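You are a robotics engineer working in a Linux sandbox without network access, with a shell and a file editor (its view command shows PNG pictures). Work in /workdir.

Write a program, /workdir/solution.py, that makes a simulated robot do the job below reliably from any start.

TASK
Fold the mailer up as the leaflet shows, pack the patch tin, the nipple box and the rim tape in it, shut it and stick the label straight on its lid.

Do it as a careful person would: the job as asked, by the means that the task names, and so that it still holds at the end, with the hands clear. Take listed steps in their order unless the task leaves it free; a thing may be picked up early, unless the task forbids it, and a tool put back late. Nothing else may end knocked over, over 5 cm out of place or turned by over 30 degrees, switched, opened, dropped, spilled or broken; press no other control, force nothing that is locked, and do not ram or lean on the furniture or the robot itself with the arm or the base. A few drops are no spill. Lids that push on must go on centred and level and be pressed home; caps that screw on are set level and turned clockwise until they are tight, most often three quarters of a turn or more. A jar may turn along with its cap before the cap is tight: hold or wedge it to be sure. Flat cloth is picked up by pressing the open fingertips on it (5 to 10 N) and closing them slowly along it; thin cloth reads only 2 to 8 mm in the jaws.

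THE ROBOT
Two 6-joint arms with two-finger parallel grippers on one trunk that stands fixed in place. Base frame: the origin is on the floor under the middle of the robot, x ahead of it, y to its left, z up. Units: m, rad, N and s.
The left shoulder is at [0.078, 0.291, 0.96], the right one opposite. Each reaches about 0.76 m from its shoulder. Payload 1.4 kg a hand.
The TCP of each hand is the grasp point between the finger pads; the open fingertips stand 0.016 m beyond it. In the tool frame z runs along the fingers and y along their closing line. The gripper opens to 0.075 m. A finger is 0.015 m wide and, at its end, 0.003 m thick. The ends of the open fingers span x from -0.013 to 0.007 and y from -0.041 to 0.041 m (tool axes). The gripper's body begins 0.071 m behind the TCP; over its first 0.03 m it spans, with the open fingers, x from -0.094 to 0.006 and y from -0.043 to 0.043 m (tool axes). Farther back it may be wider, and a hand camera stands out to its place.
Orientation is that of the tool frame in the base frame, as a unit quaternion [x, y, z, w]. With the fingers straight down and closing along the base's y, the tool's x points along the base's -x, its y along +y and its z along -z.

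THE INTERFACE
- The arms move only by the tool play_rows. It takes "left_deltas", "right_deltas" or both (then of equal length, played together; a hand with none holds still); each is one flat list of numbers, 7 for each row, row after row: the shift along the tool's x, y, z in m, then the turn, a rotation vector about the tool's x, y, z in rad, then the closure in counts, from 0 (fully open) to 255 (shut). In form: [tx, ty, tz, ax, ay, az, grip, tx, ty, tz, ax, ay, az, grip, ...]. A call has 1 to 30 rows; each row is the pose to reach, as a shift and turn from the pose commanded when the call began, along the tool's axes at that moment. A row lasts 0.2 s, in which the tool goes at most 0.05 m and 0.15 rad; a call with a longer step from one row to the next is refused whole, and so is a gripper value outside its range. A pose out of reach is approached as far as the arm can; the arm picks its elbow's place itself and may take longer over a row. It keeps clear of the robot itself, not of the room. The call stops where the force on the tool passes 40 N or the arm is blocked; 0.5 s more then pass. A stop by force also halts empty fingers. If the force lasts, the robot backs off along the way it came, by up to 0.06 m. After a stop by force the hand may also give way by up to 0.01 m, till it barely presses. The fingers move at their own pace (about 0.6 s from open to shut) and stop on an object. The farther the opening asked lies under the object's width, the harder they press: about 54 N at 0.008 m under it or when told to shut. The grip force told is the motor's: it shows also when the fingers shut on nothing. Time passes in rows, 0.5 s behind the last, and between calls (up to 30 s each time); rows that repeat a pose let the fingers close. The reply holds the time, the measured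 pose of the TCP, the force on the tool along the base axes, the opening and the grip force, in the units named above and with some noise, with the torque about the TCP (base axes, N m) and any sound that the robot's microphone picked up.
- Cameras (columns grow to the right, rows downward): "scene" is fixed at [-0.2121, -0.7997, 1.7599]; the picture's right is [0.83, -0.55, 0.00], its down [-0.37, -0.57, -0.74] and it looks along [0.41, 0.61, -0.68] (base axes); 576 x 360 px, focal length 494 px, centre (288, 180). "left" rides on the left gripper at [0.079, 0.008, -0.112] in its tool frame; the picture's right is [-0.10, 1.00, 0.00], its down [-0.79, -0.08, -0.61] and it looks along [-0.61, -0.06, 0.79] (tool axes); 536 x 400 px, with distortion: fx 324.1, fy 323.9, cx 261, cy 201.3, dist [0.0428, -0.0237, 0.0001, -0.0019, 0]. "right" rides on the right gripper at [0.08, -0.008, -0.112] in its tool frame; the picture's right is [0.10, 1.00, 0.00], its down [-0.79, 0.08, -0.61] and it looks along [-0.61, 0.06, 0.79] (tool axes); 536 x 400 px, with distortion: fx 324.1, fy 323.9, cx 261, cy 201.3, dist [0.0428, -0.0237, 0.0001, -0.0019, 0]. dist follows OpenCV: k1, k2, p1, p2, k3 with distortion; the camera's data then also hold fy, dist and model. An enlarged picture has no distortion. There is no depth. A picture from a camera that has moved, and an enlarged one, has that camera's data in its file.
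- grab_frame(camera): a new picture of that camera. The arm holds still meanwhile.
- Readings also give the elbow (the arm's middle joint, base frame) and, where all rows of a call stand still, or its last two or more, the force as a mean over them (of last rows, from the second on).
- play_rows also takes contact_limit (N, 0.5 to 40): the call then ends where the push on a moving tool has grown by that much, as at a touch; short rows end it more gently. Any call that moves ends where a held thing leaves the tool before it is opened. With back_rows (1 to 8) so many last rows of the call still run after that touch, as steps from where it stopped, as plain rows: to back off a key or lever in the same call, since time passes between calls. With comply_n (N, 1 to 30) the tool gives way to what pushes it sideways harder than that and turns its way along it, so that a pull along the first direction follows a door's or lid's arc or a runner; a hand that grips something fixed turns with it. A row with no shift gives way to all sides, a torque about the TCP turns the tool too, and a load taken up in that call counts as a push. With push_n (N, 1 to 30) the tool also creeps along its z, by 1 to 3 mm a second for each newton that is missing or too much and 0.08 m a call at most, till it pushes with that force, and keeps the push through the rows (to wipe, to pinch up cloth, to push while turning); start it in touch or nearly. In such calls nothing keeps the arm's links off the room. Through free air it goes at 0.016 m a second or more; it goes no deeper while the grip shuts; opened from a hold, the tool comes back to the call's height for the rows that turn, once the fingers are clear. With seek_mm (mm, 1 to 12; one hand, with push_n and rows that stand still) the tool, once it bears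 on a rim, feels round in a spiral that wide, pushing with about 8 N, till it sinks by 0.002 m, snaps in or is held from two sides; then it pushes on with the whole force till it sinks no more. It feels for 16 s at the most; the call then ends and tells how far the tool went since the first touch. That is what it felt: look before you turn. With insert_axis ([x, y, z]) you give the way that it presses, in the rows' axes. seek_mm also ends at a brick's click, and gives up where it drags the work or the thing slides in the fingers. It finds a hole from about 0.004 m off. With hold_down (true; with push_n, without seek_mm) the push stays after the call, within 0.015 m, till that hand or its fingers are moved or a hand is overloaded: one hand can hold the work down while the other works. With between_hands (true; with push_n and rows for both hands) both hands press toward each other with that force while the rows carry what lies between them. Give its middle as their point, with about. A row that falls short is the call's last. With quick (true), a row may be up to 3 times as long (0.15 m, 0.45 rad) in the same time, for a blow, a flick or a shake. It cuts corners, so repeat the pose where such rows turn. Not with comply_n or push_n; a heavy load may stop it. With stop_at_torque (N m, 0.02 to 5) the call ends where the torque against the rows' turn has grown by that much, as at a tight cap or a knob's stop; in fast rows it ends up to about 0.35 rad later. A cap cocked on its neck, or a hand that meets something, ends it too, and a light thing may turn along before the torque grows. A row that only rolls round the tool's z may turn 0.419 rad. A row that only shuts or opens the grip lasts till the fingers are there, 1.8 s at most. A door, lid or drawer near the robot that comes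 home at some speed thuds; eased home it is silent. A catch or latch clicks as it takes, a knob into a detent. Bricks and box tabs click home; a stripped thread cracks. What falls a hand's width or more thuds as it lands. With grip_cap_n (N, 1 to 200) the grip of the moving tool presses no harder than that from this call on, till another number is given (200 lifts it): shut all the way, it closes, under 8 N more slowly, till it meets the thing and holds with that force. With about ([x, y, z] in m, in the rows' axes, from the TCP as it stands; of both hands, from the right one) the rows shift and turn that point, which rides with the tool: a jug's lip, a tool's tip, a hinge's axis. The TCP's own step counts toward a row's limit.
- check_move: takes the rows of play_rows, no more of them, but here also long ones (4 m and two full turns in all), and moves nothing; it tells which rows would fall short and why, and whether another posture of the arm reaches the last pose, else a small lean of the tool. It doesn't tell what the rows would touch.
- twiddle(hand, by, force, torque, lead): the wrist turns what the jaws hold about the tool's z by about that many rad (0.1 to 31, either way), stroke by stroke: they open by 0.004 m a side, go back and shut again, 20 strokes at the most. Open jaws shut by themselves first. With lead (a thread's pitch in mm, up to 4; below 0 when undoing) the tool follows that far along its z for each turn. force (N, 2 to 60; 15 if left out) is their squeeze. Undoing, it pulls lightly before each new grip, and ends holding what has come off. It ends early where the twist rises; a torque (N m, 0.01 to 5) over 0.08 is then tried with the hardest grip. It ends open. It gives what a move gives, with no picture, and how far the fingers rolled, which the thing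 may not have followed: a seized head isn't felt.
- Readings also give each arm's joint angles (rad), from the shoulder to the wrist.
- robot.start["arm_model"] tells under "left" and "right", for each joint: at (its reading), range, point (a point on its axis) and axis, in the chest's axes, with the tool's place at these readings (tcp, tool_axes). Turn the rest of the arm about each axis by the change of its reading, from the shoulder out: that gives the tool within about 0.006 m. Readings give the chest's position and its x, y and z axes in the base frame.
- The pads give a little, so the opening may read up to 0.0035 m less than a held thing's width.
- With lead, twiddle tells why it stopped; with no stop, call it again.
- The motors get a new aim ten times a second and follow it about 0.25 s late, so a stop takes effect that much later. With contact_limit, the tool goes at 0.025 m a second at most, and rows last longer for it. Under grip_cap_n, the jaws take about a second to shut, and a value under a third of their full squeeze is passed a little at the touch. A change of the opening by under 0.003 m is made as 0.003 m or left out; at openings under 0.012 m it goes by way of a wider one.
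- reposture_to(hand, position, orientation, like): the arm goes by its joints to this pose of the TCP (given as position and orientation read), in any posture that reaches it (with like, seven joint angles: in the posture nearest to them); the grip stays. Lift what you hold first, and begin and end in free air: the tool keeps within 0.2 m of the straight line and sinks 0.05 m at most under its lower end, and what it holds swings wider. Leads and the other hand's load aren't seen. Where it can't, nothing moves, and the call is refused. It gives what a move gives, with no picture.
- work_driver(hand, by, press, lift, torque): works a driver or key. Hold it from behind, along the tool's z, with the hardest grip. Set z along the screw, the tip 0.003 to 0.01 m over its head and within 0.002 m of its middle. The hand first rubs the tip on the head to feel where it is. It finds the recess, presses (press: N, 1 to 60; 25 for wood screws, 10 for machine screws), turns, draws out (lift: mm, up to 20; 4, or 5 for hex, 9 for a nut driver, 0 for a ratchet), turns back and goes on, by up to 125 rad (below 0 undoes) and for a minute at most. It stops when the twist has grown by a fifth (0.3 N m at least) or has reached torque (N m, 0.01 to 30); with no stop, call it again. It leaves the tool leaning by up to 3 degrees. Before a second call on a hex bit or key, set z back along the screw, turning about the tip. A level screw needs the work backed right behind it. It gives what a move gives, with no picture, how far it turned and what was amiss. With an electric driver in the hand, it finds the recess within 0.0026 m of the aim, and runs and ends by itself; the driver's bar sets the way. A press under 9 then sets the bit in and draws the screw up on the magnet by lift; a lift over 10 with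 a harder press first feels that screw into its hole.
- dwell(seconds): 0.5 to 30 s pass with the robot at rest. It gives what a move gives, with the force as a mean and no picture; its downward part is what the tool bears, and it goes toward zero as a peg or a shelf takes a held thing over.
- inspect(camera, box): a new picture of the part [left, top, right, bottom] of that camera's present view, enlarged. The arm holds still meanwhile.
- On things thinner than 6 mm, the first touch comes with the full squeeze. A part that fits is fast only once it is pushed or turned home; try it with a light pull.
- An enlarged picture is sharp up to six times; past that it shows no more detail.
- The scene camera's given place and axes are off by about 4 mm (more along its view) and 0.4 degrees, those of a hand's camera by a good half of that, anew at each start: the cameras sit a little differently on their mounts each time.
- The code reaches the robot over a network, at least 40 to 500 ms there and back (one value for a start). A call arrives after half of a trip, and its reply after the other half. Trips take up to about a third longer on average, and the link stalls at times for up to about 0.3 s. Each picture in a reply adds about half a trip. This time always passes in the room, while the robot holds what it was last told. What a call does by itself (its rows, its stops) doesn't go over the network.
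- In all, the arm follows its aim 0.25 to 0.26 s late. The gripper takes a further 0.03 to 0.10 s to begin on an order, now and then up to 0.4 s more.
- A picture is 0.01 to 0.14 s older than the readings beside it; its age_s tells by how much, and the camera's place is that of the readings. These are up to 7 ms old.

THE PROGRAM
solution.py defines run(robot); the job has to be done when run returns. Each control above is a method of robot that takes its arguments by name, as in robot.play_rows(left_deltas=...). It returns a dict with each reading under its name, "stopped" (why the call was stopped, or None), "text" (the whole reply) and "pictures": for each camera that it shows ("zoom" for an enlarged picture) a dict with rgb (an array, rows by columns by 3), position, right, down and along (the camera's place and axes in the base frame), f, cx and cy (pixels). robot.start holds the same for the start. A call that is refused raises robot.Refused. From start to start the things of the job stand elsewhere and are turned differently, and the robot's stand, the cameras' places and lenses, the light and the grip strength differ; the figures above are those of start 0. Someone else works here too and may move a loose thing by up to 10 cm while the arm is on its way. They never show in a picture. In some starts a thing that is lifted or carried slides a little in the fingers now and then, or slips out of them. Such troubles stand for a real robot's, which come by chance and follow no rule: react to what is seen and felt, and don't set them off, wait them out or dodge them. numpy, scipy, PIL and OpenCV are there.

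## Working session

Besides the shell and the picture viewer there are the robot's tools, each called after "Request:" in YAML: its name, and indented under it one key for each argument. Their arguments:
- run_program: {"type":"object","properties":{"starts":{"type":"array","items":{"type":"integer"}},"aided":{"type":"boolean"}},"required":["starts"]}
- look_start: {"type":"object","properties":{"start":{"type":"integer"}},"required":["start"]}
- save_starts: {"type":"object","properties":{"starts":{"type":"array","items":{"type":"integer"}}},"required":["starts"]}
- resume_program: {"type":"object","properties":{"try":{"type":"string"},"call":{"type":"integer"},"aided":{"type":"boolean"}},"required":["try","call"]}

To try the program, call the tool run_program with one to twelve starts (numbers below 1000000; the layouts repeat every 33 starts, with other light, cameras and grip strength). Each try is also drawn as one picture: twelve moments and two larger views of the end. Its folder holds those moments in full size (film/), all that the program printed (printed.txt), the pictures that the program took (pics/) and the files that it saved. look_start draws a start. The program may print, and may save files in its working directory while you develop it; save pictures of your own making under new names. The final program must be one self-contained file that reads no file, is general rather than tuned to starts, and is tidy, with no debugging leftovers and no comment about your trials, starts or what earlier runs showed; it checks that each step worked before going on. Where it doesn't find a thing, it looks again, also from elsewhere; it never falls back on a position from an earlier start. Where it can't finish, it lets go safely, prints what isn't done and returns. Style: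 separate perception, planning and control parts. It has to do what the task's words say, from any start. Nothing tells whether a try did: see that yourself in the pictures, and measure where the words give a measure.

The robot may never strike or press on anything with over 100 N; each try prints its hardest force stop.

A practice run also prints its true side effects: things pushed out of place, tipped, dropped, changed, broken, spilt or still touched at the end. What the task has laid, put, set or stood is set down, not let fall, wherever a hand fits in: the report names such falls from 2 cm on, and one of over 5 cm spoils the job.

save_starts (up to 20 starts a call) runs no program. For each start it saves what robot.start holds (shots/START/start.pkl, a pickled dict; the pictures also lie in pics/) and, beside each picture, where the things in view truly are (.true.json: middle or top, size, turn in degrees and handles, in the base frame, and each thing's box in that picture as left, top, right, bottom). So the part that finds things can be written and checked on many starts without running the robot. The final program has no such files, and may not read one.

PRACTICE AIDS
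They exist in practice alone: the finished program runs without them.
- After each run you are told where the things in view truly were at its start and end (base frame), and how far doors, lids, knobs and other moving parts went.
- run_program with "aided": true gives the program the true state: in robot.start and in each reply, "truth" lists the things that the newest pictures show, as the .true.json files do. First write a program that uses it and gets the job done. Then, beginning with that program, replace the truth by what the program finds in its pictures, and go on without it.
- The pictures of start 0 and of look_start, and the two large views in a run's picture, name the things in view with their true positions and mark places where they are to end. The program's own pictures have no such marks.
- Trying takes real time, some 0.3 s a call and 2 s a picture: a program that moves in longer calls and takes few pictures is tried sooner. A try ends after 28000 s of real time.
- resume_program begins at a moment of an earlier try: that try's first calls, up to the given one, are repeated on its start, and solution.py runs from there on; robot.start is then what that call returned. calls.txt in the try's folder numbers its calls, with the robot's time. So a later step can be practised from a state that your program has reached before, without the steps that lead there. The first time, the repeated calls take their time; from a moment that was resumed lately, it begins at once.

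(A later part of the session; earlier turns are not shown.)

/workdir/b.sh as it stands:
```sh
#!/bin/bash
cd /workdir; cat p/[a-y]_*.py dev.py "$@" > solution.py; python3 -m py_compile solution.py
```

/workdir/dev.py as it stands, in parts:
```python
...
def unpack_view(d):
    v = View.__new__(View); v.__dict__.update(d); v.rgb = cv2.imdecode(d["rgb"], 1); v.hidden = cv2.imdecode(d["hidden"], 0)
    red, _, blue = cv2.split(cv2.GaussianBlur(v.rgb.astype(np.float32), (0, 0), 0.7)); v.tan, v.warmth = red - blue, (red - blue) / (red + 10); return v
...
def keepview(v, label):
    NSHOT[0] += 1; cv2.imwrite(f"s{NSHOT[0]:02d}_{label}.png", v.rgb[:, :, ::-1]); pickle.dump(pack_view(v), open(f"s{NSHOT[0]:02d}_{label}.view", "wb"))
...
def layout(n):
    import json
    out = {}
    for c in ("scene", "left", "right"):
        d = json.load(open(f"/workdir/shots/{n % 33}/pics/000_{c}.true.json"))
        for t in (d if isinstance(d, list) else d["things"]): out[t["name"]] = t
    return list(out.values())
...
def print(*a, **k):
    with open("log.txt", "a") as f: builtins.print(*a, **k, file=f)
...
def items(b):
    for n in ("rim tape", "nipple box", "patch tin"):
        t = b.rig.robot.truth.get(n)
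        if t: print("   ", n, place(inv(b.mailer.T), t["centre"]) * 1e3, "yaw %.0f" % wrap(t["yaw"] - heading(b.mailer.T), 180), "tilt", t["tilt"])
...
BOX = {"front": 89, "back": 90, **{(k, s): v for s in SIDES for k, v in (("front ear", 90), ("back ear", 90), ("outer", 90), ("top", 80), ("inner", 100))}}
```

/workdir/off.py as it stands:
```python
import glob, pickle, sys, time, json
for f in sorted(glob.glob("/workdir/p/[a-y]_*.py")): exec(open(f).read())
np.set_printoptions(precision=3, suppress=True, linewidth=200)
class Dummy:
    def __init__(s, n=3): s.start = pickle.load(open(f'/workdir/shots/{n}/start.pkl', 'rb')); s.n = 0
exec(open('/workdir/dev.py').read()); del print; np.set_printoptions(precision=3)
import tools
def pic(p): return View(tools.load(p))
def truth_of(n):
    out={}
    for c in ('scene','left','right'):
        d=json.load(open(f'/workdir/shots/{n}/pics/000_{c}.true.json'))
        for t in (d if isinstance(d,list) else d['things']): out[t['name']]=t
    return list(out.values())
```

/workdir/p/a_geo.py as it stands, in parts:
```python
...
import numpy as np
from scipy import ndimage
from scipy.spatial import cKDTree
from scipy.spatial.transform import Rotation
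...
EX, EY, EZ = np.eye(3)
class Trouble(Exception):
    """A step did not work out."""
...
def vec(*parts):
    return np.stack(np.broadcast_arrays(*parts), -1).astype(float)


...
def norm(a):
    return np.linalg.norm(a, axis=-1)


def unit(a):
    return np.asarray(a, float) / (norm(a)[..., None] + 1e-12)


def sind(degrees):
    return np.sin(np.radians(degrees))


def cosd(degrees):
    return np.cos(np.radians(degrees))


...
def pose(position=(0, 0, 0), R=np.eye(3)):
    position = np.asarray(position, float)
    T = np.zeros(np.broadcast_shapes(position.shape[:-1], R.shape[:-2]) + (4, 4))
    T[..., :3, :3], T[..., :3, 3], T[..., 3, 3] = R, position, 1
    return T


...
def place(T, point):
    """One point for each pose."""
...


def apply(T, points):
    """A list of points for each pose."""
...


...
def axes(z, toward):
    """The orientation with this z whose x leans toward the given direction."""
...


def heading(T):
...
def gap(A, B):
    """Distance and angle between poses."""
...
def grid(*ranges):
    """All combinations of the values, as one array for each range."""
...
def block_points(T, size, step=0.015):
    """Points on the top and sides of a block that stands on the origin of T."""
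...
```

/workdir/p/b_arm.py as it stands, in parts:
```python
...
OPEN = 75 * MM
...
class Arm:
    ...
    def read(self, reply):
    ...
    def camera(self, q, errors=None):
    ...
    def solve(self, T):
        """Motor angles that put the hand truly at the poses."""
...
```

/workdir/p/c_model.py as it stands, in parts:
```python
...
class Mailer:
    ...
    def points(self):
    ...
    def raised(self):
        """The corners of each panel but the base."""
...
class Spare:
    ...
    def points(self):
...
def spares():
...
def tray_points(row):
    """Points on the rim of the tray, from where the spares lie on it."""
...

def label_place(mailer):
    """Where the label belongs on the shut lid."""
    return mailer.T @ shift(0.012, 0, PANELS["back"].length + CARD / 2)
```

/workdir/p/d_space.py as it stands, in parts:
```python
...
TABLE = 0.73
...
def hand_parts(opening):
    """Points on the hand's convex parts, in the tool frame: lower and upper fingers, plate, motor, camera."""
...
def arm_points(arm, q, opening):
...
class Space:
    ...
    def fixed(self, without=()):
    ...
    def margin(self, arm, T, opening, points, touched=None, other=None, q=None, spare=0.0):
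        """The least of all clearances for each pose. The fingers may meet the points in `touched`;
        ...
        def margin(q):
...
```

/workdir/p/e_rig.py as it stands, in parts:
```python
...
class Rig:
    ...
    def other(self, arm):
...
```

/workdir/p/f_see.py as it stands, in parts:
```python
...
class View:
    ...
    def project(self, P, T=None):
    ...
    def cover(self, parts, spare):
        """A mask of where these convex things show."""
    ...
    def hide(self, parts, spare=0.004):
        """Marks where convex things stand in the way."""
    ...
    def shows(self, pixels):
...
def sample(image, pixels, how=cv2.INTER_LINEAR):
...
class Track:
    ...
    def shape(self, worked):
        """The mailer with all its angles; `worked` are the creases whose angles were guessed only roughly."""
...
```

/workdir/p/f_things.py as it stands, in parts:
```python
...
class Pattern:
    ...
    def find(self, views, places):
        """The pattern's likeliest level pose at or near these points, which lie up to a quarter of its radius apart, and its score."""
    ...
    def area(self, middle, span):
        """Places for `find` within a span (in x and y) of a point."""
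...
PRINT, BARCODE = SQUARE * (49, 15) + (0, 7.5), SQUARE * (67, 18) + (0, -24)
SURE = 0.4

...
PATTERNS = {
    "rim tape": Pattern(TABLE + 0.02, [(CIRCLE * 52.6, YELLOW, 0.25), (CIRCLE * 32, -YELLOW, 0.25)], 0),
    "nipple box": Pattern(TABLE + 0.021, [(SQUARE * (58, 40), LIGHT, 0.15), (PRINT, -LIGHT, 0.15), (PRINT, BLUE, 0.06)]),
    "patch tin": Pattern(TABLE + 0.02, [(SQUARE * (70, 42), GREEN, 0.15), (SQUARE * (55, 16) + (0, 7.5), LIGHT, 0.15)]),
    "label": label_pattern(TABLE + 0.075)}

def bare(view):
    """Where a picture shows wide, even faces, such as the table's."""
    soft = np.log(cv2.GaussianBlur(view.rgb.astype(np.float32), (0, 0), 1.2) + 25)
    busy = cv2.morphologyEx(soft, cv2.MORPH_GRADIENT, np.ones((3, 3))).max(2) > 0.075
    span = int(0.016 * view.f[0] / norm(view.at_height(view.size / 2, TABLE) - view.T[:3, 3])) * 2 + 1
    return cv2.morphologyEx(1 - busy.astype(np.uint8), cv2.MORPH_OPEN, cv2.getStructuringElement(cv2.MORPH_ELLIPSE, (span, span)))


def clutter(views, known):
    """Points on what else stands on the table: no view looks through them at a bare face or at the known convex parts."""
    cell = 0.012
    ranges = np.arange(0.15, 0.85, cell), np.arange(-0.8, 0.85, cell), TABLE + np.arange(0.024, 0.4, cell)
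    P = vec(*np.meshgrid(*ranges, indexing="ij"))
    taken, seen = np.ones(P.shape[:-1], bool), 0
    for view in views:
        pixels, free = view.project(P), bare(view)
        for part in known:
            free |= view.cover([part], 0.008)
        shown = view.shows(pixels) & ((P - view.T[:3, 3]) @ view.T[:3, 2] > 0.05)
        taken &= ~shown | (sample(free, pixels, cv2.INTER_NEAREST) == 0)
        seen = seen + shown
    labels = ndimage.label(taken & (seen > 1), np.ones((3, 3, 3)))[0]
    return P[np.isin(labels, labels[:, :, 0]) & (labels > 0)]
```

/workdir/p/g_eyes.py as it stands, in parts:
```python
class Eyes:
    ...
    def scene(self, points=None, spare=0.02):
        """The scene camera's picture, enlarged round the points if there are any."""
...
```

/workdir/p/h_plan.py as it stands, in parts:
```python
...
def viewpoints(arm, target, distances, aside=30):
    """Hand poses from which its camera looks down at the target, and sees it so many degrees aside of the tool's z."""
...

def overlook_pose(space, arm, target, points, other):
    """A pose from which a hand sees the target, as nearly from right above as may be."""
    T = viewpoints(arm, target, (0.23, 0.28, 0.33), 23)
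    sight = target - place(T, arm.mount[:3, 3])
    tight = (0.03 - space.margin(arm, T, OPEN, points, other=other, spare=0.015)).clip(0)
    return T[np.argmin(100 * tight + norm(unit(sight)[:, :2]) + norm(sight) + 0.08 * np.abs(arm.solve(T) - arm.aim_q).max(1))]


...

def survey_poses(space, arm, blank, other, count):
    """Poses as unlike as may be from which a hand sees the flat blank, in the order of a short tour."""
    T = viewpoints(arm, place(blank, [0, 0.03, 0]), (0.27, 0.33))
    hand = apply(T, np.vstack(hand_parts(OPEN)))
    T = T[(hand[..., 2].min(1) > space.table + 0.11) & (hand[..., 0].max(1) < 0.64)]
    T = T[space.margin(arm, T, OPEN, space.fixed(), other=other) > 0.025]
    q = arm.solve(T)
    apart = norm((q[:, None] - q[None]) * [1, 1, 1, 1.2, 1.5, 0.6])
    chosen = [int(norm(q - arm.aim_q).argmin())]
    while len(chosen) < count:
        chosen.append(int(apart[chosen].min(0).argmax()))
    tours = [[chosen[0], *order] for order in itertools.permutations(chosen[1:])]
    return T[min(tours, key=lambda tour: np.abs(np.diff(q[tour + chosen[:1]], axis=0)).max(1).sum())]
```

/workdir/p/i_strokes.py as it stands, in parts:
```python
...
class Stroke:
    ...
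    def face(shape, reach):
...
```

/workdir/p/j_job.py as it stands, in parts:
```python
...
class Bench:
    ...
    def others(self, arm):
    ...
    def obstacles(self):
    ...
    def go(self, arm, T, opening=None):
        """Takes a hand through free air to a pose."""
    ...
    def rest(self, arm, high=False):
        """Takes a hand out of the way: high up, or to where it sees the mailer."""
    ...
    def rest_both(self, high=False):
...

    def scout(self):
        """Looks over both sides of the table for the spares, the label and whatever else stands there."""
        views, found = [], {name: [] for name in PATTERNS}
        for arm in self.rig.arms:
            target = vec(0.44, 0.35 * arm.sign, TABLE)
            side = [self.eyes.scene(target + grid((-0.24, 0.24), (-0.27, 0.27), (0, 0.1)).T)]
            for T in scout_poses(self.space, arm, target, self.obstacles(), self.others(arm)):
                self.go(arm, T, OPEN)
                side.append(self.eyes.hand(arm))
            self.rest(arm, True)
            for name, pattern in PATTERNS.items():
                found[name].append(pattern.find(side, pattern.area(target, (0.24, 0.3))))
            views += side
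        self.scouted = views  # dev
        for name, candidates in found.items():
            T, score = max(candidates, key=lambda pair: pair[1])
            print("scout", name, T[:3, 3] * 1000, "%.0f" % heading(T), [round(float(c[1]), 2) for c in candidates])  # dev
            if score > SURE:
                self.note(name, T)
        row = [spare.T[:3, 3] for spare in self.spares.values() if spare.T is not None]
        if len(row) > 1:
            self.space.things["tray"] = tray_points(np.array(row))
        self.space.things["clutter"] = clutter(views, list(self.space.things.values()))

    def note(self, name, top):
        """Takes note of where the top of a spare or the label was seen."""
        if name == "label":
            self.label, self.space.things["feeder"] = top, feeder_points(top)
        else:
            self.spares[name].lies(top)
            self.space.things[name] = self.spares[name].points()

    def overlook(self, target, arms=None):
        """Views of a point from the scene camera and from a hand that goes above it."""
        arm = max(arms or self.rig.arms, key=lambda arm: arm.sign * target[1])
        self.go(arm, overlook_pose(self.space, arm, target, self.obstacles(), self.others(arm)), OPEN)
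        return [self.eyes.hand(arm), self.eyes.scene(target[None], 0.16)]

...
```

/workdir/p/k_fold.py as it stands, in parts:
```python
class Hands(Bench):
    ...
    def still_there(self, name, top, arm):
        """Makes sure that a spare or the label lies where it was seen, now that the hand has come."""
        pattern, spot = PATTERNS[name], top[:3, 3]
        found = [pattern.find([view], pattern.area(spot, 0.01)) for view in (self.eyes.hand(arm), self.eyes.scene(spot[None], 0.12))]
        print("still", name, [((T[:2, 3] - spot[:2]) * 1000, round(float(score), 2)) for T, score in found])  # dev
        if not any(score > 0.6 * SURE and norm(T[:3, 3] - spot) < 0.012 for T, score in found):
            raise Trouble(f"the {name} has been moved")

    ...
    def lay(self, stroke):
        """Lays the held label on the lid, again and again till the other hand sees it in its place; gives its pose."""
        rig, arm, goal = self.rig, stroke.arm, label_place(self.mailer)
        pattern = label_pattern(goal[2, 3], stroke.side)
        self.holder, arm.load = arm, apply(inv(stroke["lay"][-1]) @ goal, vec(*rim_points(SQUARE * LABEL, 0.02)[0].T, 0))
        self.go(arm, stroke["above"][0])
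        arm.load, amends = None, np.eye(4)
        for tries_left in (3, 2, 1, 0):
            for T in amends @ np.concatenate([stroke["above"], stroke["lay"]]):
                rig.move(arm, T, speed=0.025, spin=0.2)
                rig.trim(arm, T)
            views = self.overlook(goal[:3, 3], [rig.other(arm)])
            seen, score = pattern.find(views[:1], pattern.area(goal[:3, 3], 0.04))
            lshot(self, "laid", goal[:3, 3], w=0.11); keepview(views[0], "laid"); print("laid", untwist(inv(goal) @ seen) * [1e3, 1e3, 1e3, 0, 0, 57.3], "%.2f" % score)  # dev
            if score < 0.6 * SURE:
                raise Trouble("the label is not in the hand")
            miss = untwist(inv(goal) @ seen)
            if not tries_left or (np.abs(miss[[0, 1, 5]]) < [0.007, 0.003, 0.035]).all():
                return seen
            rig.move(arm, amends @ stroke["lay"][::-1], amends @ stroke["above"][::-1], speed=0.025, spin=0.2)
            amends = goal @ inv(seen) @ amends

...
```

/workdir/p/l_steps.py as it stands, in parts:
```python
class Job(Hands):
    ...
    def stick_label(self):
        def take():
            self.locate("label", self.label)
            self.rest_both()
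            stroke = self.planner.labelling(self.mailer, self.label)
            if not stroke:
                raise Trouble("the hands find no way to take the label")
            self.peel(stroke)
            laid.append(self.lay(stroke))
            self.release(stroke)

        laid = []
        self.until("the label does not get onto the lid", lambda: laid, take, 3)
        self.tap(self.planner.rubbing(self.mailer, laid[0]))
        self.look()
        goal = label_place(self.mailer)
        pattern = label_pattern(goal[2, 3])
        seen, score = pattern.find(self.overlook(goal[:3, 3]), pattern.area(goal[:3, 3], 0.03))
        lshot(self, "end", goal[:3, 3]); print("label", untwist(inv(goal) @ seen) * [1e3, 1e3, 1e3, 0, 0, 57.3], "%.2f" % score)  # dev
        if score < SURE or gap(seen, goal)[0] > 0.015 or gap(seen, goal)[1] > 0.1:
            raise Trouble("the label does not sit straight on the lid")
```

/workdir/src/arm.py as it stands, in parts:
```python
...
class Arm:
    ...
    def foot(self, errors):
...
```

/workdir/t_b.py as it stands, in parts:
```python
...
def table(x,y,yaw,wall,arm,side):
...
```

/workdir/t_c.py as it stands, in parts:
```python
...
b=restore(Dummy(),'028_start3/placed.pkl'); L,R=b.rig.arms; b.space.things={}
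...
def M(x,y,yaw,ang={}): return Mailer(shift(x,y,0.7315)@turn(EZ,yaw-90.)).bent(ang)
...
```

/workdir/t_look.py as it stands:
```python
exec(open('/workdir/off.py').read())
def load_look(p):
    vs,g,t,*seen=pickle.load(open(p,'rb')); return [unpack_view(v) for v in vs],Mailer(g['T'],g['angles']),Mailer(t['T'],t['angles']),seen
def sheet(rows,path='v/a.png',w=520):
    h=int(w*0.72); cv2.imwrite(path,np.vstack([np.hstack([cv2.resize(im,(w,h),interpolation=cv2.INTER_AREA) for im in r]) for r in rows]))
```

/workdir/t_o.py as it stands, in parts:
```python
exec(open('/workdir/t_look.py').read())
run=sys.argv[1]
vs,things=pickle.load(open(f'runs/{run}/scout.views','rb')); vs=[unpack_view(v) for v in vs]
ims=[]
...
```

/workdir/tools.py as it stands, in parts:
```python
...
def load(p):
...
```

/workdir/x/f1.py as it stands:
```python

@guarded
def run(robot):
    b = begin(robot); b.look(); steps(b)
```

View /workdir/v/a.png

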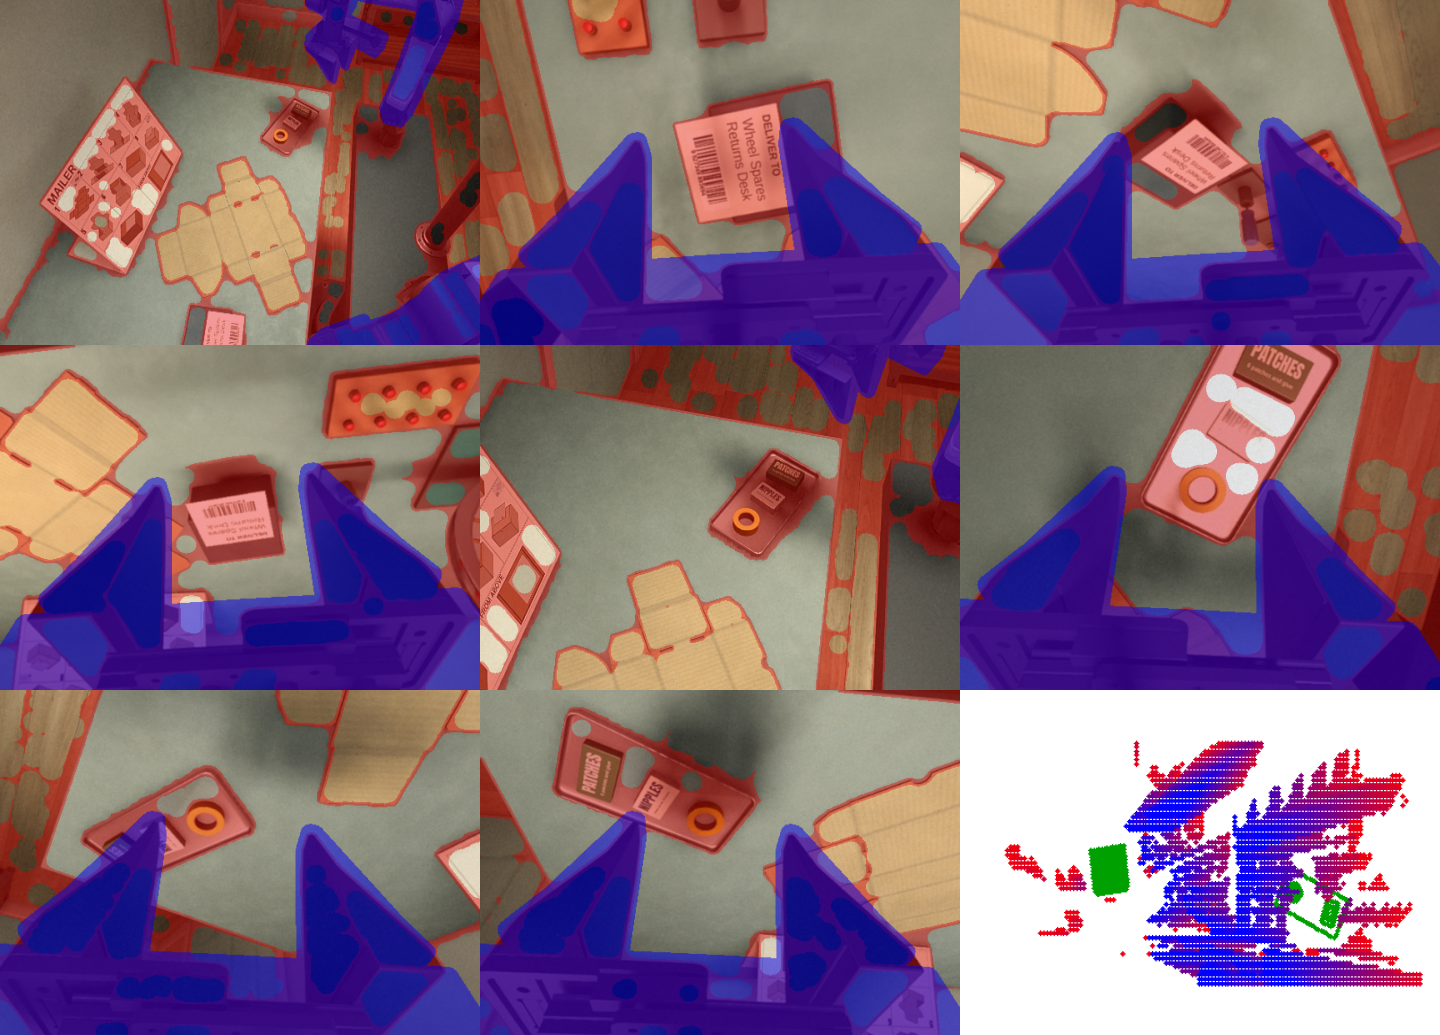

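```bash
cd /workdir && export OMP_NUM_THREADS=1 OPENBLAS_NUM_THREADS=1 && cat > t_p.py <<'EOF'
exec(open('/workdir/t_look.py').read())
for run in sys.argv[1:]:
    vs,things=pickle.load(open(f'runs/{run}/scout.views','rb')); vs=[unpack_view(v) for v in vs]; print(run)
    for name,pat in PATTERNS.items():
        side=vs[:4] if name=='label' else vs[4:]; t=vec(0.44,0.35 if name=='label' else -0.35,TABLE)
        T0,s0=pat.find(side,pat.area(t,(0.24,0.3))); out=[]
        for v in side:
            T,s=pat.find([v],pat.area(T0[:3,3],0.012)); T2,s2=pat.find([v],pat.area(t,(0.24,0.3)))
            out.append('%5.1f,%5.1f %.2f%s'%(*((T-T0)[:2,3]*1e3),s,' FP%.2f'%s2 if gap(T,T2)[0]>0.02 else ''))
        print('  ',name[:5],'%.2f |'%s0,' | '.join(out),flush=True)
EOF
(python3 t_p.py 071_start0 071_start6 > /tmp/k0.txt 2>&1 & python3 t_p.py 071_start10 071_start29 > /tmp/k1.txt 2>&1; wait); cat /tmp/k0.txt /tmp/k1.txt
```

```text
071_start0
   rim t 0.46 |  -6.3,  5.6 0.56 |  -1.0, -0.3 0.63 |   0.6, -0.9 0.77 |   3.5,  0.6 0.60
   nippl 0.45 |  -6.7,  5.8 0.37 |  -2.6, -0.3 0.30 FP0.29 |  -0.3, -0.5 0.84 |  18.4, -7.4 0.07 FP0.31
   patch 0.47 |  -8.7,  3.2 0.48 | -26.9,-23.1 0.00 FP0.18 |  -0.3, -0.6 0.76 |   0.6,  1.1 0.34
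   label 0.75 |  -0.8, -2.4 0.83 |  -5.1,  0.8 0.33 |   8.2, 17.7 0.08 FP0.25 |   0.2,  1.1 0.85
071_start6
   rim t 0.48 |  -0.1,  6.9 0.60 |   0.3, -1.9 0.56 |  -0.7,  2.1 0.59 |  -0.5, -0.6 0.75
   nippl 0.23 |   0.4,  6.3 0.55 |   2.9,-15.2 0.08 FP0.39 |   0.2,  0.1 0.23 FP0.39 |   1.0, -1.0 0.73
   patch 0.45 |   0.7,  8.5 0.48 |   1.3, -0.7 0.63 | -14.6, 18.2 0.14 FP0.14 |   0.9,  0.2 0.75
   label 0.65 |   1.0, -4.7 0.51 |  -0.3, -0.4 0.79 |  -0.2, -1.2 0.81 |   1.1, -0.2 0.70
071_start10
   rim t 0.61 |   1.4,  6.3 0.72 |   0.3, -2.1 0.40 |  -0.1, -0.3 0.80 |  -0.2, -0.7 0.69
   nippl 0.34 |   2.4,  9.0 0.57 |  -3.8,-12.7 0.34 |   0.2, -0.4 0.50 |  -0.7, -0.6 0.16 FP0.34
   patch 0.50 |   1.7, 10.8 0.59 |  -0.1,  0.7 0.69 |   0.2, -0.4 0.59 |  14.6, -8.4 0.11 FP0.23
   label 0.59 |  -3.0, -5.4 0.65 |  -0.3, -1.0 0.73 |  -0.0, -1.4 0.64 |   0.8, -0.2 0.86
071_start29
   rim t 0.41 |  -3.0,  4.5 0.53 |   0.6, -2.3 0.64 |  -0.6,  2.5 0.76 |   1.1, -0.6 0.42
   nippl 0.27 |  -3.9,  5.7 0.40 |  12.6, -2.3 0.32 |  -0.8,  1.0 0.54 |   2.0, -0.4 0.37
   patch 0.29 |  -0.3,  3.9 0.58 |  22.7,-19.1 0.09 FP0.15 |  -2.8,  1.3 0.41 |   7.5, -0.7 0.42
   label 0.60 |  -0.4, -3.2 0.82 |   0.3,  0.1 0.78 | -11.7, -2.9 0.20 FP0.27 |   0.6,  0.9 0.81
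```

```bash
cd /workdir && export OMP_NUM_THREADS=1 OPENBLAS_NUM_THREADS=1 && python3 - <<'EOF'
s=open('p/f_things.py').read()
i=s.index('def clutter')
s=s[:i]+'''def clutter(views, known):
    """Points on what else stands on the table: three views show them, and none looks through them at a bare face or a known thing."""
    cell = 0.012
    ranges = np.arange(0.2, 0.8, cell), np.arange(-0.7, 0.8, cell), TABLE + np.arange(0.03, 0.3, cell)
    P = vec(*np.meshgrid(*ranges, indexing="ij"))
    taken, seen = np.ones(P.shape[:-1], bool), 0
    for view in views:
        pixels, shown = view.project(P), (P - view.T[:3, 3]) @ view.T[:3, 2] > 0.05
        shown &= view.shows(pixels) & (sample(view.cover(known, 0.012), pixels, cv2.INTER_NEAREST) == 0)
        taken &= ~shown | (sample(bare(view), pixels, cv2.INTER_NEAREST) == 0)
        seen = seen + shown
    labels = ndimage.label(taken & (seen > 1), np.ones((3, 3, 3)))[0]
    solid = np.isin(labels, labels[:, :, 0]) & (labels > 0)
    return P[solid & ~ndimage.binary_erosion(solid)]
'''
open('p/f_things.py','w').write(s)
EOF
cat > t_o.py <<'EOF'
exec(open('/workdir/t_look.py').read())
ims=[]
for run in sys.argv[1:]:
    vs,things=pickle.load(open(f'runs/{run}/scout.views','rb')); vs=[unpack_view(v) for v in vs]; things.pop('clutter')
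    t0=time.time(); C=np.vstack([clutter(side,list(things.values())) for side in (vs[:4],vs[4:])]); print(run,len(C),'%.1fs'%(time.time()-t0))
    top=np.full((360,700,3),255,np.uint8); px=lambda p:(int(380-p[1]*450),int(400-p[0]*450))
    for n,P in list(things.items())+[('clutter',C)]:
        for p in P[np.argsort(P[:,2])]: cv2.circle(top,px(p),2,(int(255*(p[2]-.73)/.3),0,255-int(255*(p[2]-.73)/.3)) if n=='clutter' else (0,160,0),-1)
    for t in layout(int(run.split('start')[1])):
        if t['name'] in ('blue nipple driver','plug rack','front wheel','mailer'): cv2.circle(top,px(t['centre']),7,(0,0,0),2)
    ims.append(top)
cv2.imwrite('v/a.png',np.vstack([np.hstack(ims[:2]),np.hstack(ims[2:])]))
EOF
python3 t_o.py 071_start0 071_start6 071_start10 071_start29
```

```text
071_start0 2211 0.2s
071_start6 721 0.2s
071_start10 1368 0.2s
071_start29 1277 0.2s
```

View /workdir/v/a.png

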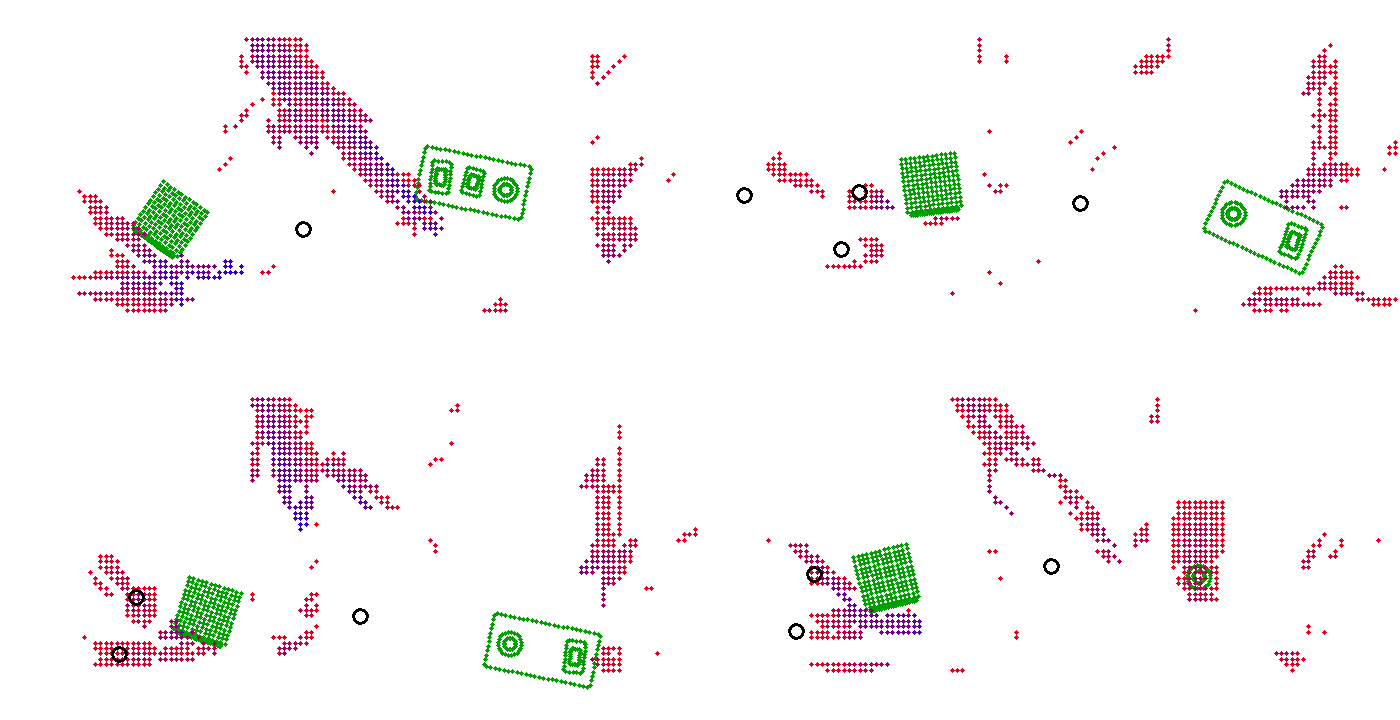

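```bash
cd /workdir && export OMP_NUM_THREADS=1 OPENBLAS_NUM_THREADS=1 && python3 - <<'EOF'
s=open('p/f_things.py').read()
i=s.index('def clutter')
s=s[:i]+'''def clutter(views, known):
    """Points on what else stands on the table: the views show the same colour there, and none shows a bare face."""
    cell = 0.008
    ranges = np.arange(0.2, 0.7, cell), np.arange(-0.7, 0.8, cell), TABLE + np.arange(0.04, 0.28, cell)
    P = vec(*np.meshgrid(*ranges, indexing="ij"))
    taken, seen, low, high = np.ones(P.shape[:-1], bool), 0, np.inf, -np.inf
    for view in views:
        pixels, shown = view.project(P), (P - view.T[:3, 3]) @ view.T[:3, 2] > 0.05
        shown &= view.shows(pixels) & (sample(view.cover(known, 0.012), pixels, cv2.INTER_NEAREST) == 0)
        free, soft = bare(view), np.log(cv2.GaussianBlur(view.rgb.astype(np.float32), (0, 0), 2) + 15)
        colour = sample(soft - np.median(soft[free > view.hidden], 0), pixels)
        colour = np.where(shown[..., None], colour - 0.75 * colour.mean(-1, keepdims=True), np.nan)
        taken &= ~shown | ((sample(free, pixels, cv2.INTER_NEAREST) == 0) & (norm(colour) > TOL1))
        seen, low, high = seen + shown, np.fmin(low, colour), np.fmax(high, colour)
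    taken &= (seen > SEEN) & (norm(high - low) < TOL2 * norm(high + low) / 2)
    labels = ndimage.label(taken, np.ones((3, 3, 3)))[0]
    return P[taken & (np.bincount(labels.ravel())[labels] > 8)]
'''
open('p/f_things.py','w').write(s)
EOF
sed -i 's/^ims=\[\]/ims=[]; TOL1,TOL2,SEEN=eval(sys.argv.pop())/; s/for side in (vs\[:4\],vs\[4:\])/for side in (vs[:4]+vs[5:],)/' t_o.py; python3 t_o.py 071_start0 071_start6 071_start10 071_start29 0.25,0.7,1
```

```text
071_start0 273 0.6s
071_start6 520 0.5s
071_start10 299 0.5s
071_start29 469 0.5s<string>:96: RuntimeWarning: invalid value encountered in add
```

View /workdir/v/a.png

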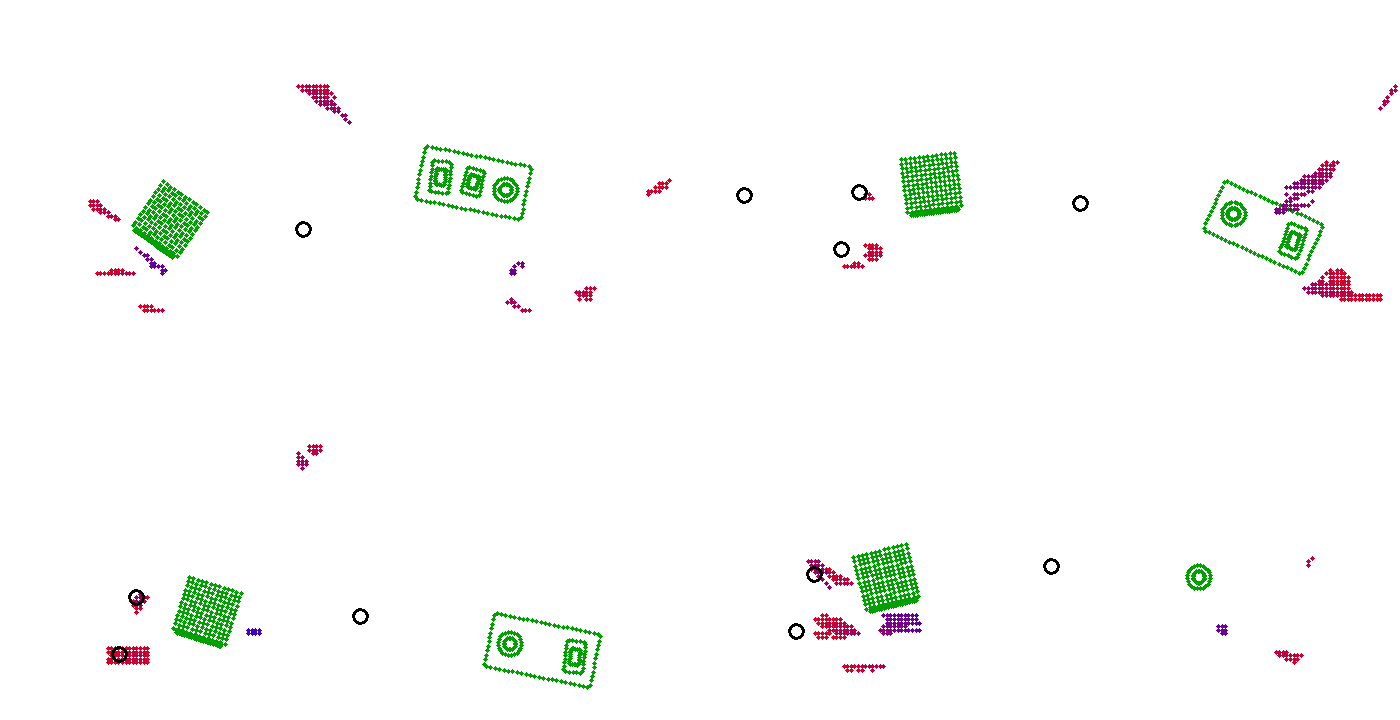

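```bash
cd /workdir && export OMP_NUM_THREADS=1 OPENBLAS_NUM_THREADS=1 && python3 - <<'EOF'
s=open('p/f_things.py').read()
i=s.index('def bare')
s=s[:i]+'''def find_driver(views):
    """The foot of the blue driver that stands upright on the bench, or None if no view shows it."""
    feet = grid(np.arange(0.2, 0.7, 0.004), np.arange(-0.75, 0.75, 0.004), [TABLE]).T
    handle, votes = feet[:, None] + np.linspace(0.075, 0.115, 5)[:, None] * EZ, 0
    for view in views:
        pixels = view.project(handle)
        red, green, blue = np.moveaxis(sample(cv2.GaussianBlur(view.rgb.astype(np.float32), (0, 0), 1.5), pixels), -1, 0)
        votes = votes + (np.clip((blue - (red + green) / 2) / (blue + 20) / 0.15 - 1, -0.3, 1) * view.shows(pixels)).mean(1)
    print("driver", feet[votes.argmax()], votes.max())  # dev
    return feet[votes.argmax()] if votes.max() > 0.45 else None
'''
open('p/f_things.py','w').write(s)
EOF
cat > t_o.py <<'EOF'
exec(open('/workdir/t_look.py').read())
ims=[]
for run in sys.argv[1:]:
    vs,things=pickle.load(open(f'runs/{run}/scout.views','rb')); vs=[unpack_view(v) for v in vs]
    print(run,[(t['name'],t['centre'],t['size']) for t in layout(int(run.split('start')[1])) if t['name'] in ('blue nipple driver','front wheel','plug rack','driver holder')])
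    find_driver(vs); [find_driver([v]) for v in vs[:4]]; ims.append([v.rgb[:,:,::-1] for v in vs[1:4]])
sheet(ims[::3],w=480)
EOF
python3 t_o.py 071_start0 071_start6 071_start10 071_start29
```

```text
071_start0 []
driver [0.428 0.618 0.73 ] 1.6998723
driver [0.42 0.61 0.73] 0.6
driver [ 0.2  -0.75  0.73] 0.0
driver [ 0.2  -0.75  0.73] 0.0
driver [0.42  0.614 0.73 ] 0.4
071_start6 [('blue nipple driver', [0.462, 0.49, 0.796], [0.024, 0.022, 0.108]), ('driver holder', [0.46, 0.49, 0.753], [0.07, 0.07, 0.046]), ('plug rack', [0.335, 0.53, 0.741], [0.15, 0.072, 0.022]), ('front wheel', [0.455, 0.745, 0.93], [0.361, 0.361, 0.116])]
driver [0.448 0.47  0.73 ] 1.0
driver [ 0.2  -0.75  0.73] 0.0
driver [ 0.2  -0.75  0.73] 0.0
driver [0.448 0.47  0.73 ] 1.0
driver [ 0.2  -0.75  0.73] 0.0
071_start10 [('blue nipple driver', [0.362, 0.54, 0.796], [0.024, 0.022, 0.108]), ('driver holder', [0.36, 0.54, 0.753], [0.07, 0.07, 0.046]), ('plug rack', [0.235, 0.58, 0.741], [0.15, 0.072, 0.022])]
driver [0.348 0.53  0.73 ] 2.0
driver [0.344 0.534 0.73 ] 1.0
driver [ 0.2  -0.75  0.73] 0.0
driver [ 0.2  -0.75  0.73] 0.0
driver [0.348 0.522 0.73 ] 1.0
071_start29 [('blue nipple driver', [0.412, 0.59, 0.796], [0.024, 0.022, 0.108]), ('plug rack', [0.285, 0.63, 0.741], [0.15, 0.072, 0.022]), ('driver holder', [0.41, 0.59, 0.753], [0.07, 0.07, 0.046])]
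driver [0.424 0.57  0.73 ] 2.6
driver [0.42  0.558 0.73 ] 1.0
driver [ 0.2  -0.75  0.73] 0.0
driver [ 0.2  -0.75  0.73] 0.0
driver [0.412 0.57  0.73 ] 1.0
```

View /workdir/v/a.png

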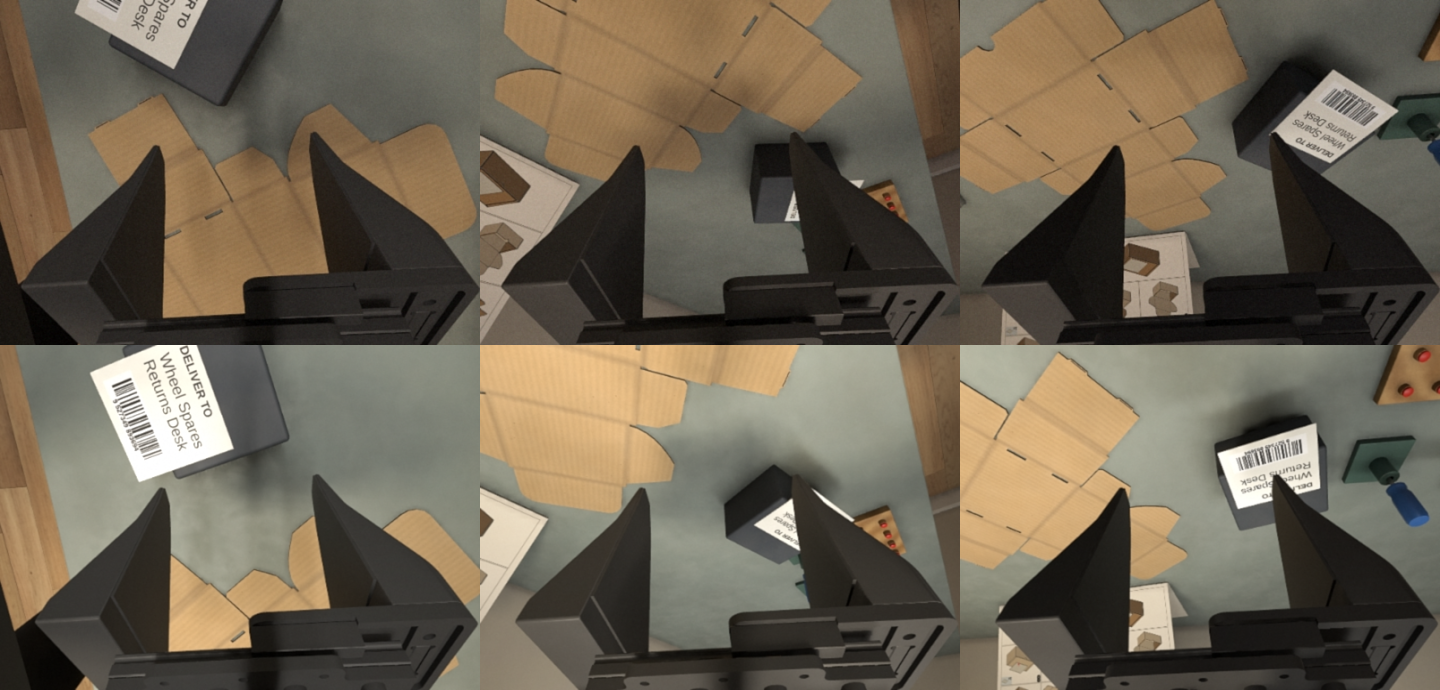

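```bash
cd /workdir && export OMP_NUM_THREADS=1 OPENBLAS_NUM_THREADS=1 && python3 - <<'EOF'
def sub(path, a, b, n=1):
    s=open(path).read(); assert a in s, (path, a[:50]); open(path,'w').write(s.replace(a,b) if n==0 else s.replace(a,b,n))
sub('p/f_things.py','''    print("driver", feet[votes.argmax()], votes.max())  # dev
    return feet[votes.argmax()] if votes.max() > 0.45 else None''','''    best = (votes > 0.9 * votes.max()) & (norm(feet - feet[votes.argmax()]) < 0.04)
    print("driver", feet[best].mean(0) * 1000, votes.max())  # dev
    return feet[best].mean(0) if votes.max() > 0.45 else None''')
sub('p/f_things.py','SURE = 0.4','SURE = 0.48')
sub('p/a_geo.py','from scipy import ndimage\n','')
sub('p/c_model.py','''def label_place(mailer):''','''def driver_points(foot):
    """Points on the driver in its holder, and on the rim of the wheel that stands beyond it."""
    angle = np.arange(0, 360, 10)
    rim = foot + vec(0, np.sign(foot[1]) * 0.255 + 0.19 * cosd(angle), 0.2 + 0.19 * sind(angle))
    return np.vstack([block_points(pose(foot), (0.03, 0.03, 0.122)), block_points(pose(foot), (0.075, 0.075, 0.015), 0.025), rim - 0.02 * EX, rim + 0.02 * EX])


def label_place(mailer):''')
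s=open('p/h_plan.py').read()
i=s.index('def overlook_pose'); j=s.index('def survey_poses')
s=s[:i]+'''def overlook_pose(space, arm, target, slant, points, other):
    """A pose from which a hand looks down at the target; `slant` is the wished level part of its line of sight."""
    T = viewpoints(arm, target, (0.23, 0.28, 0.33), 23)
    sight = target - place(T, arm.mount[:3, 3])
    tight = (0.03 - space.margin(arm, T, OPEN, points, other=other, spare=0.015)).clip(0)
    return T[np.argmin(100 * tight + norm(unit(sight)[:, :2] - slant) + norm(sight) + 0.08 * np.abs(arm.solve(T) - arm.aim_q).max(1))]


def scout_pose(space, arm, target, points, other):
    """A high pose, not far out, from which a hand sees a strip of the table from its front to its back."""
    T = viewpoints(arm, target, (0.34, 0.39, 0.44), 21)
    hand = apply(T, np.vstack(hand_parts(OPEN)))
    T = T[(hand[..., 2].min(1) > TABLE + 0.18) & (hand[..., 0].max(1) < 0.57) & (np.abs(hand[..., 1]).max(1) < 0.48)]
    T = T[space.margin(arm, T, OPEN, points, other=other, spare=0.015) > 0.03]
    sight = unit(target - place(T, arm.mount[:3, 3]))
    return T[np.argmin(norm(sight[:, :2]) + 0.6 * np.abs(T[:, 1, 1]) + 0.08 * np.abs(arm.solve(T) - arm.aim_q).max(1))]


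'''+s[j:]
open('p/h_plan.py','w').write(s)
s=open('p/j_job.py').read()
i=s.index('    def scout(self)'); j=s.index('    def note(')
s=s[:i]+'''    def scout(self):
        """Looks over both sides of the table for the spares, the label and what else must not be touched."""
        views, found = [], {name: [] for name in PATTERNS}
        for arm in self.rig.arms:
            middle = vec(0.44, 0.35 * arm.sign, TABLE)
            side = [self.eyes.scene(middle + grid((-0.24, 0.24), (-0.27, 0.27), (0, 0.1)).T)]
            for y in (0.24, 0.4, 0.58):
                self.go(arm, scout_pose(self.space, arm, vec(0.42, y * arm.sign, TABLE), self.obstacles(), self.others(arm)), OPEN)
                side.append(self.eyes.hand(arm))
            self.rest(arm, True)
            for (name, pattern), view in itertools.product(PATTERNS.items(), side):
                T, score = pattern.find([view], pattern.area(middle, (0.24, 0.28)))
                found[name] += [(score + (view is not side[0]), T)] * int(score > SURE)
            views += side
        self.scouted = views  # dev
        for name, candidates in found.items():
            print("scout", name, [(T[:2, 3] * 1000, round(float(score), 2)) for score, T in candidates])  # dev
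            if candidates:
                self.note(name, max(candidates, key=lambda pair: pair[0])[1])
        row, driver = [spare.T[:3, 3] for spare in self.spares.values() if spare.T is not None], find_driver(views)
        if len(row) > 1:
            self.space.things["tray"] = tray_points(np.array(row))
        if driver is not None:
            self.space.things["driver"] = driver_points(driver)

'''+s[j:]
i=s.index('    def overlook(')
s=s[:i]+'''    def overlook(self, target, slant=(0, 0), arm=None):
        """The view of a hand that goes above the target."""
        arm = arm or max(self.rig.arms, key=lambda arm: arm.sign * target[1])
        if self.holder is None:
            self.rest(self.rig.other(arm))
        self.go(arm, overlook_pose(self.space, arm, target, slant, self.obstacles(), self.others(arm)), OPEN)
        return self.eyes.hand(arm)

    def haunts(self, pattern, last):
        """Where to look for a thing: where it was, where the scene camera suggests, in the mailer, and all over the table."""
        if last is not None:
            yield last[:3, 3]
        self.rest_both(high=True)
        yield pattern.find([self.eyes.scene()], pattern.area((0.45, 0), (0.27, 0.6)))[0][:3, 3]
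        yield self.mailer.T[:3, 3]
        yield from grid((0.3, 0.52), (-0.4, -0.15, 0.15, 0.4), [TABLE]).T

    def locate(self, name, last):
        """Finds a spare or the label from close above; as shiny things glare, from more than one side if need be."""
        pattern = PATTERNS[name]
        for spot in self.haunts(pattern, last):
            for slant in ((0, 0), (0.35, 0), (0.1, 0.3), (0.1, -0.3)):
                view = self.overlook(vec(*spot[:2], pattern.height), slant)
                view.hide(self.mailer.raised(), 0.002)
                T, score = pattern.find([view], pattern.area(spot, 0.16))
                keepview(view, "locate"); print("locate", name, T[:2, 3] * 1000, "%.0f %.2f" % (heading(T), score))  # dev
                if score > SURE and norm((T[:3, 3] - spot)[:2]) < 0.05:
                    return self.note(name, T)
                spot = T[:3, 3] if score > SURE else spot
        raise Trouble(f"the {name} is not in sight")
'''
open('p/j_job.py','w').write(s)
sub('p/k_fold.py','''            views = self.overlook(goal[:3, 3], [rig.other(arm)])
            seen, score = pattern.find(views[:1], pattern.area(goal[:3, 3], 0.04))''','''            view = self.overlook(goal[:3, 3], arm=rig.other(arm))
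            seen, score = pattern.find([view], pattern.area(goal[:3, 3], 0.04))''')
sub('p/k_fold.py','keepview(views[0], "laid")','keepview(view, "laid")')
sub('p/k_fold.py','''norm(T[:3, 3] - spot) < 0.012 for T, score in found):''','''norm(T[:3, 3] - spot) < 0.016 for T, score in found):''')
sub('p/l_steps.py','pattern.find(self.overlook(goal[:3, 3]), pattern','pattern.find([self.overlook(goal[:3, 3])], pattern')
EOF
cat > t_l.py <<'EOF'
exec(open('/workdir/t_c.py').read())
for a in (L,R):
  for y in (0.24,0.4,0.58):
    t=vec(0.42,y*a.sign,TABLE); T=scout_pose(b.space,a,t,b.space.fixed(),b.others(a)); q=a.solve(T); a.aim_q=q; C=a.camera(q)
    print(a.side,np.degrees(q).round(),T[:3,3],C[:3,3],C[:3,0],np.abs(arm_points(a,q,OPEN)[:,1]).max().round(3))
  a.aim_q=a.solve(pose([0.22,0.42*a.sign,0.99],axes(-EZ,-EX)))
m=M(0.36,-0.03,0,BOX)
for sl in ((0, 0), (0.35, 0), (0.1, 0.3), (0.1, -0.3)):
    t=place(m.T,[0.02,0.02,0.02]); T=overlook_pose(b.space,R,t,sl,m.points(),b.others(R)); s=t-place(T,R.mount[:3,3]); print(T[:3,3],unit(s),norm(s),b.space.margin(R,T,OPEN,m.points()))
EOF
python3 t_l.py; ./b.sh x/f1.py
```

```text
left [ 17.  29.  74.  84.  28. -75.] [0.428 0.289 0.933] [0.417 0.265 1.064] [-0.996  0.085 -0.04 ] 0.467
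left [ -8.  21.  73.  89. -21.  78.] [0.412 0.348 0.983] [0.423 0.372 1.114] [ 0.996 -0.085 -0.041] 0.393
left [  3.  18.  79.  81. -37.  90.] [0.412 0.448 1.008] [0.423 0.437 1.141] [ 0.995 -0.072 -0.062] 0.463
right [ 32.  37.  61.  94.  21. -54.] [ 0.412 -0.191  0.934] [ 0.422 -0.215  1.064] [-0.995 -0.09   0.042] 0.329
right [ 10.  20.  75.  88.  25. -78.] [ 0.412 -0.348  0.983] [ 0.422 -0.372  1.114] [-0.995 -0.09   0.042] 0.394
right [ -2.  17.  80.  79.  41. -90.] [ 0.412 -0.448  1.009] [ 0.422 -0.437  1.141] [-0.995 -0.076  0.064] 0.463
[ 0.338 -0.071  0.892] [ 0.082  0.195 -0.977] 0.27999999999972 0.03282267600297928
[ 0.303 -0.03   0.877] [ 0.386  0.003 -0.923] 0.2799999999997199 0.01942955802601391
[ 0.338 -0.071  0.892] [ 0.082  0.195 -0.977] 0.27999999999972 0.03282267600297928
[ 0.323 -0.007  0.882] [ 0.19  -0.335 -0.923] 0.2799999999997199 0.024593485479367443
```

```bash
cd /workdir && ./b.sh x/f1.py && python3 -c "import solution" && tail -5 solution.py
```

```text
BOX = {"front": 89, "back": 90, **{(k, s): v for s in SIDES for k, v in (("front ear", 90), ("back ear", 90), ("outer", 90), ("top", 80), ("inner", 100))}}

@guarded
def run(robot):
    b = begin(robot); b.look(); steps(b)
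```

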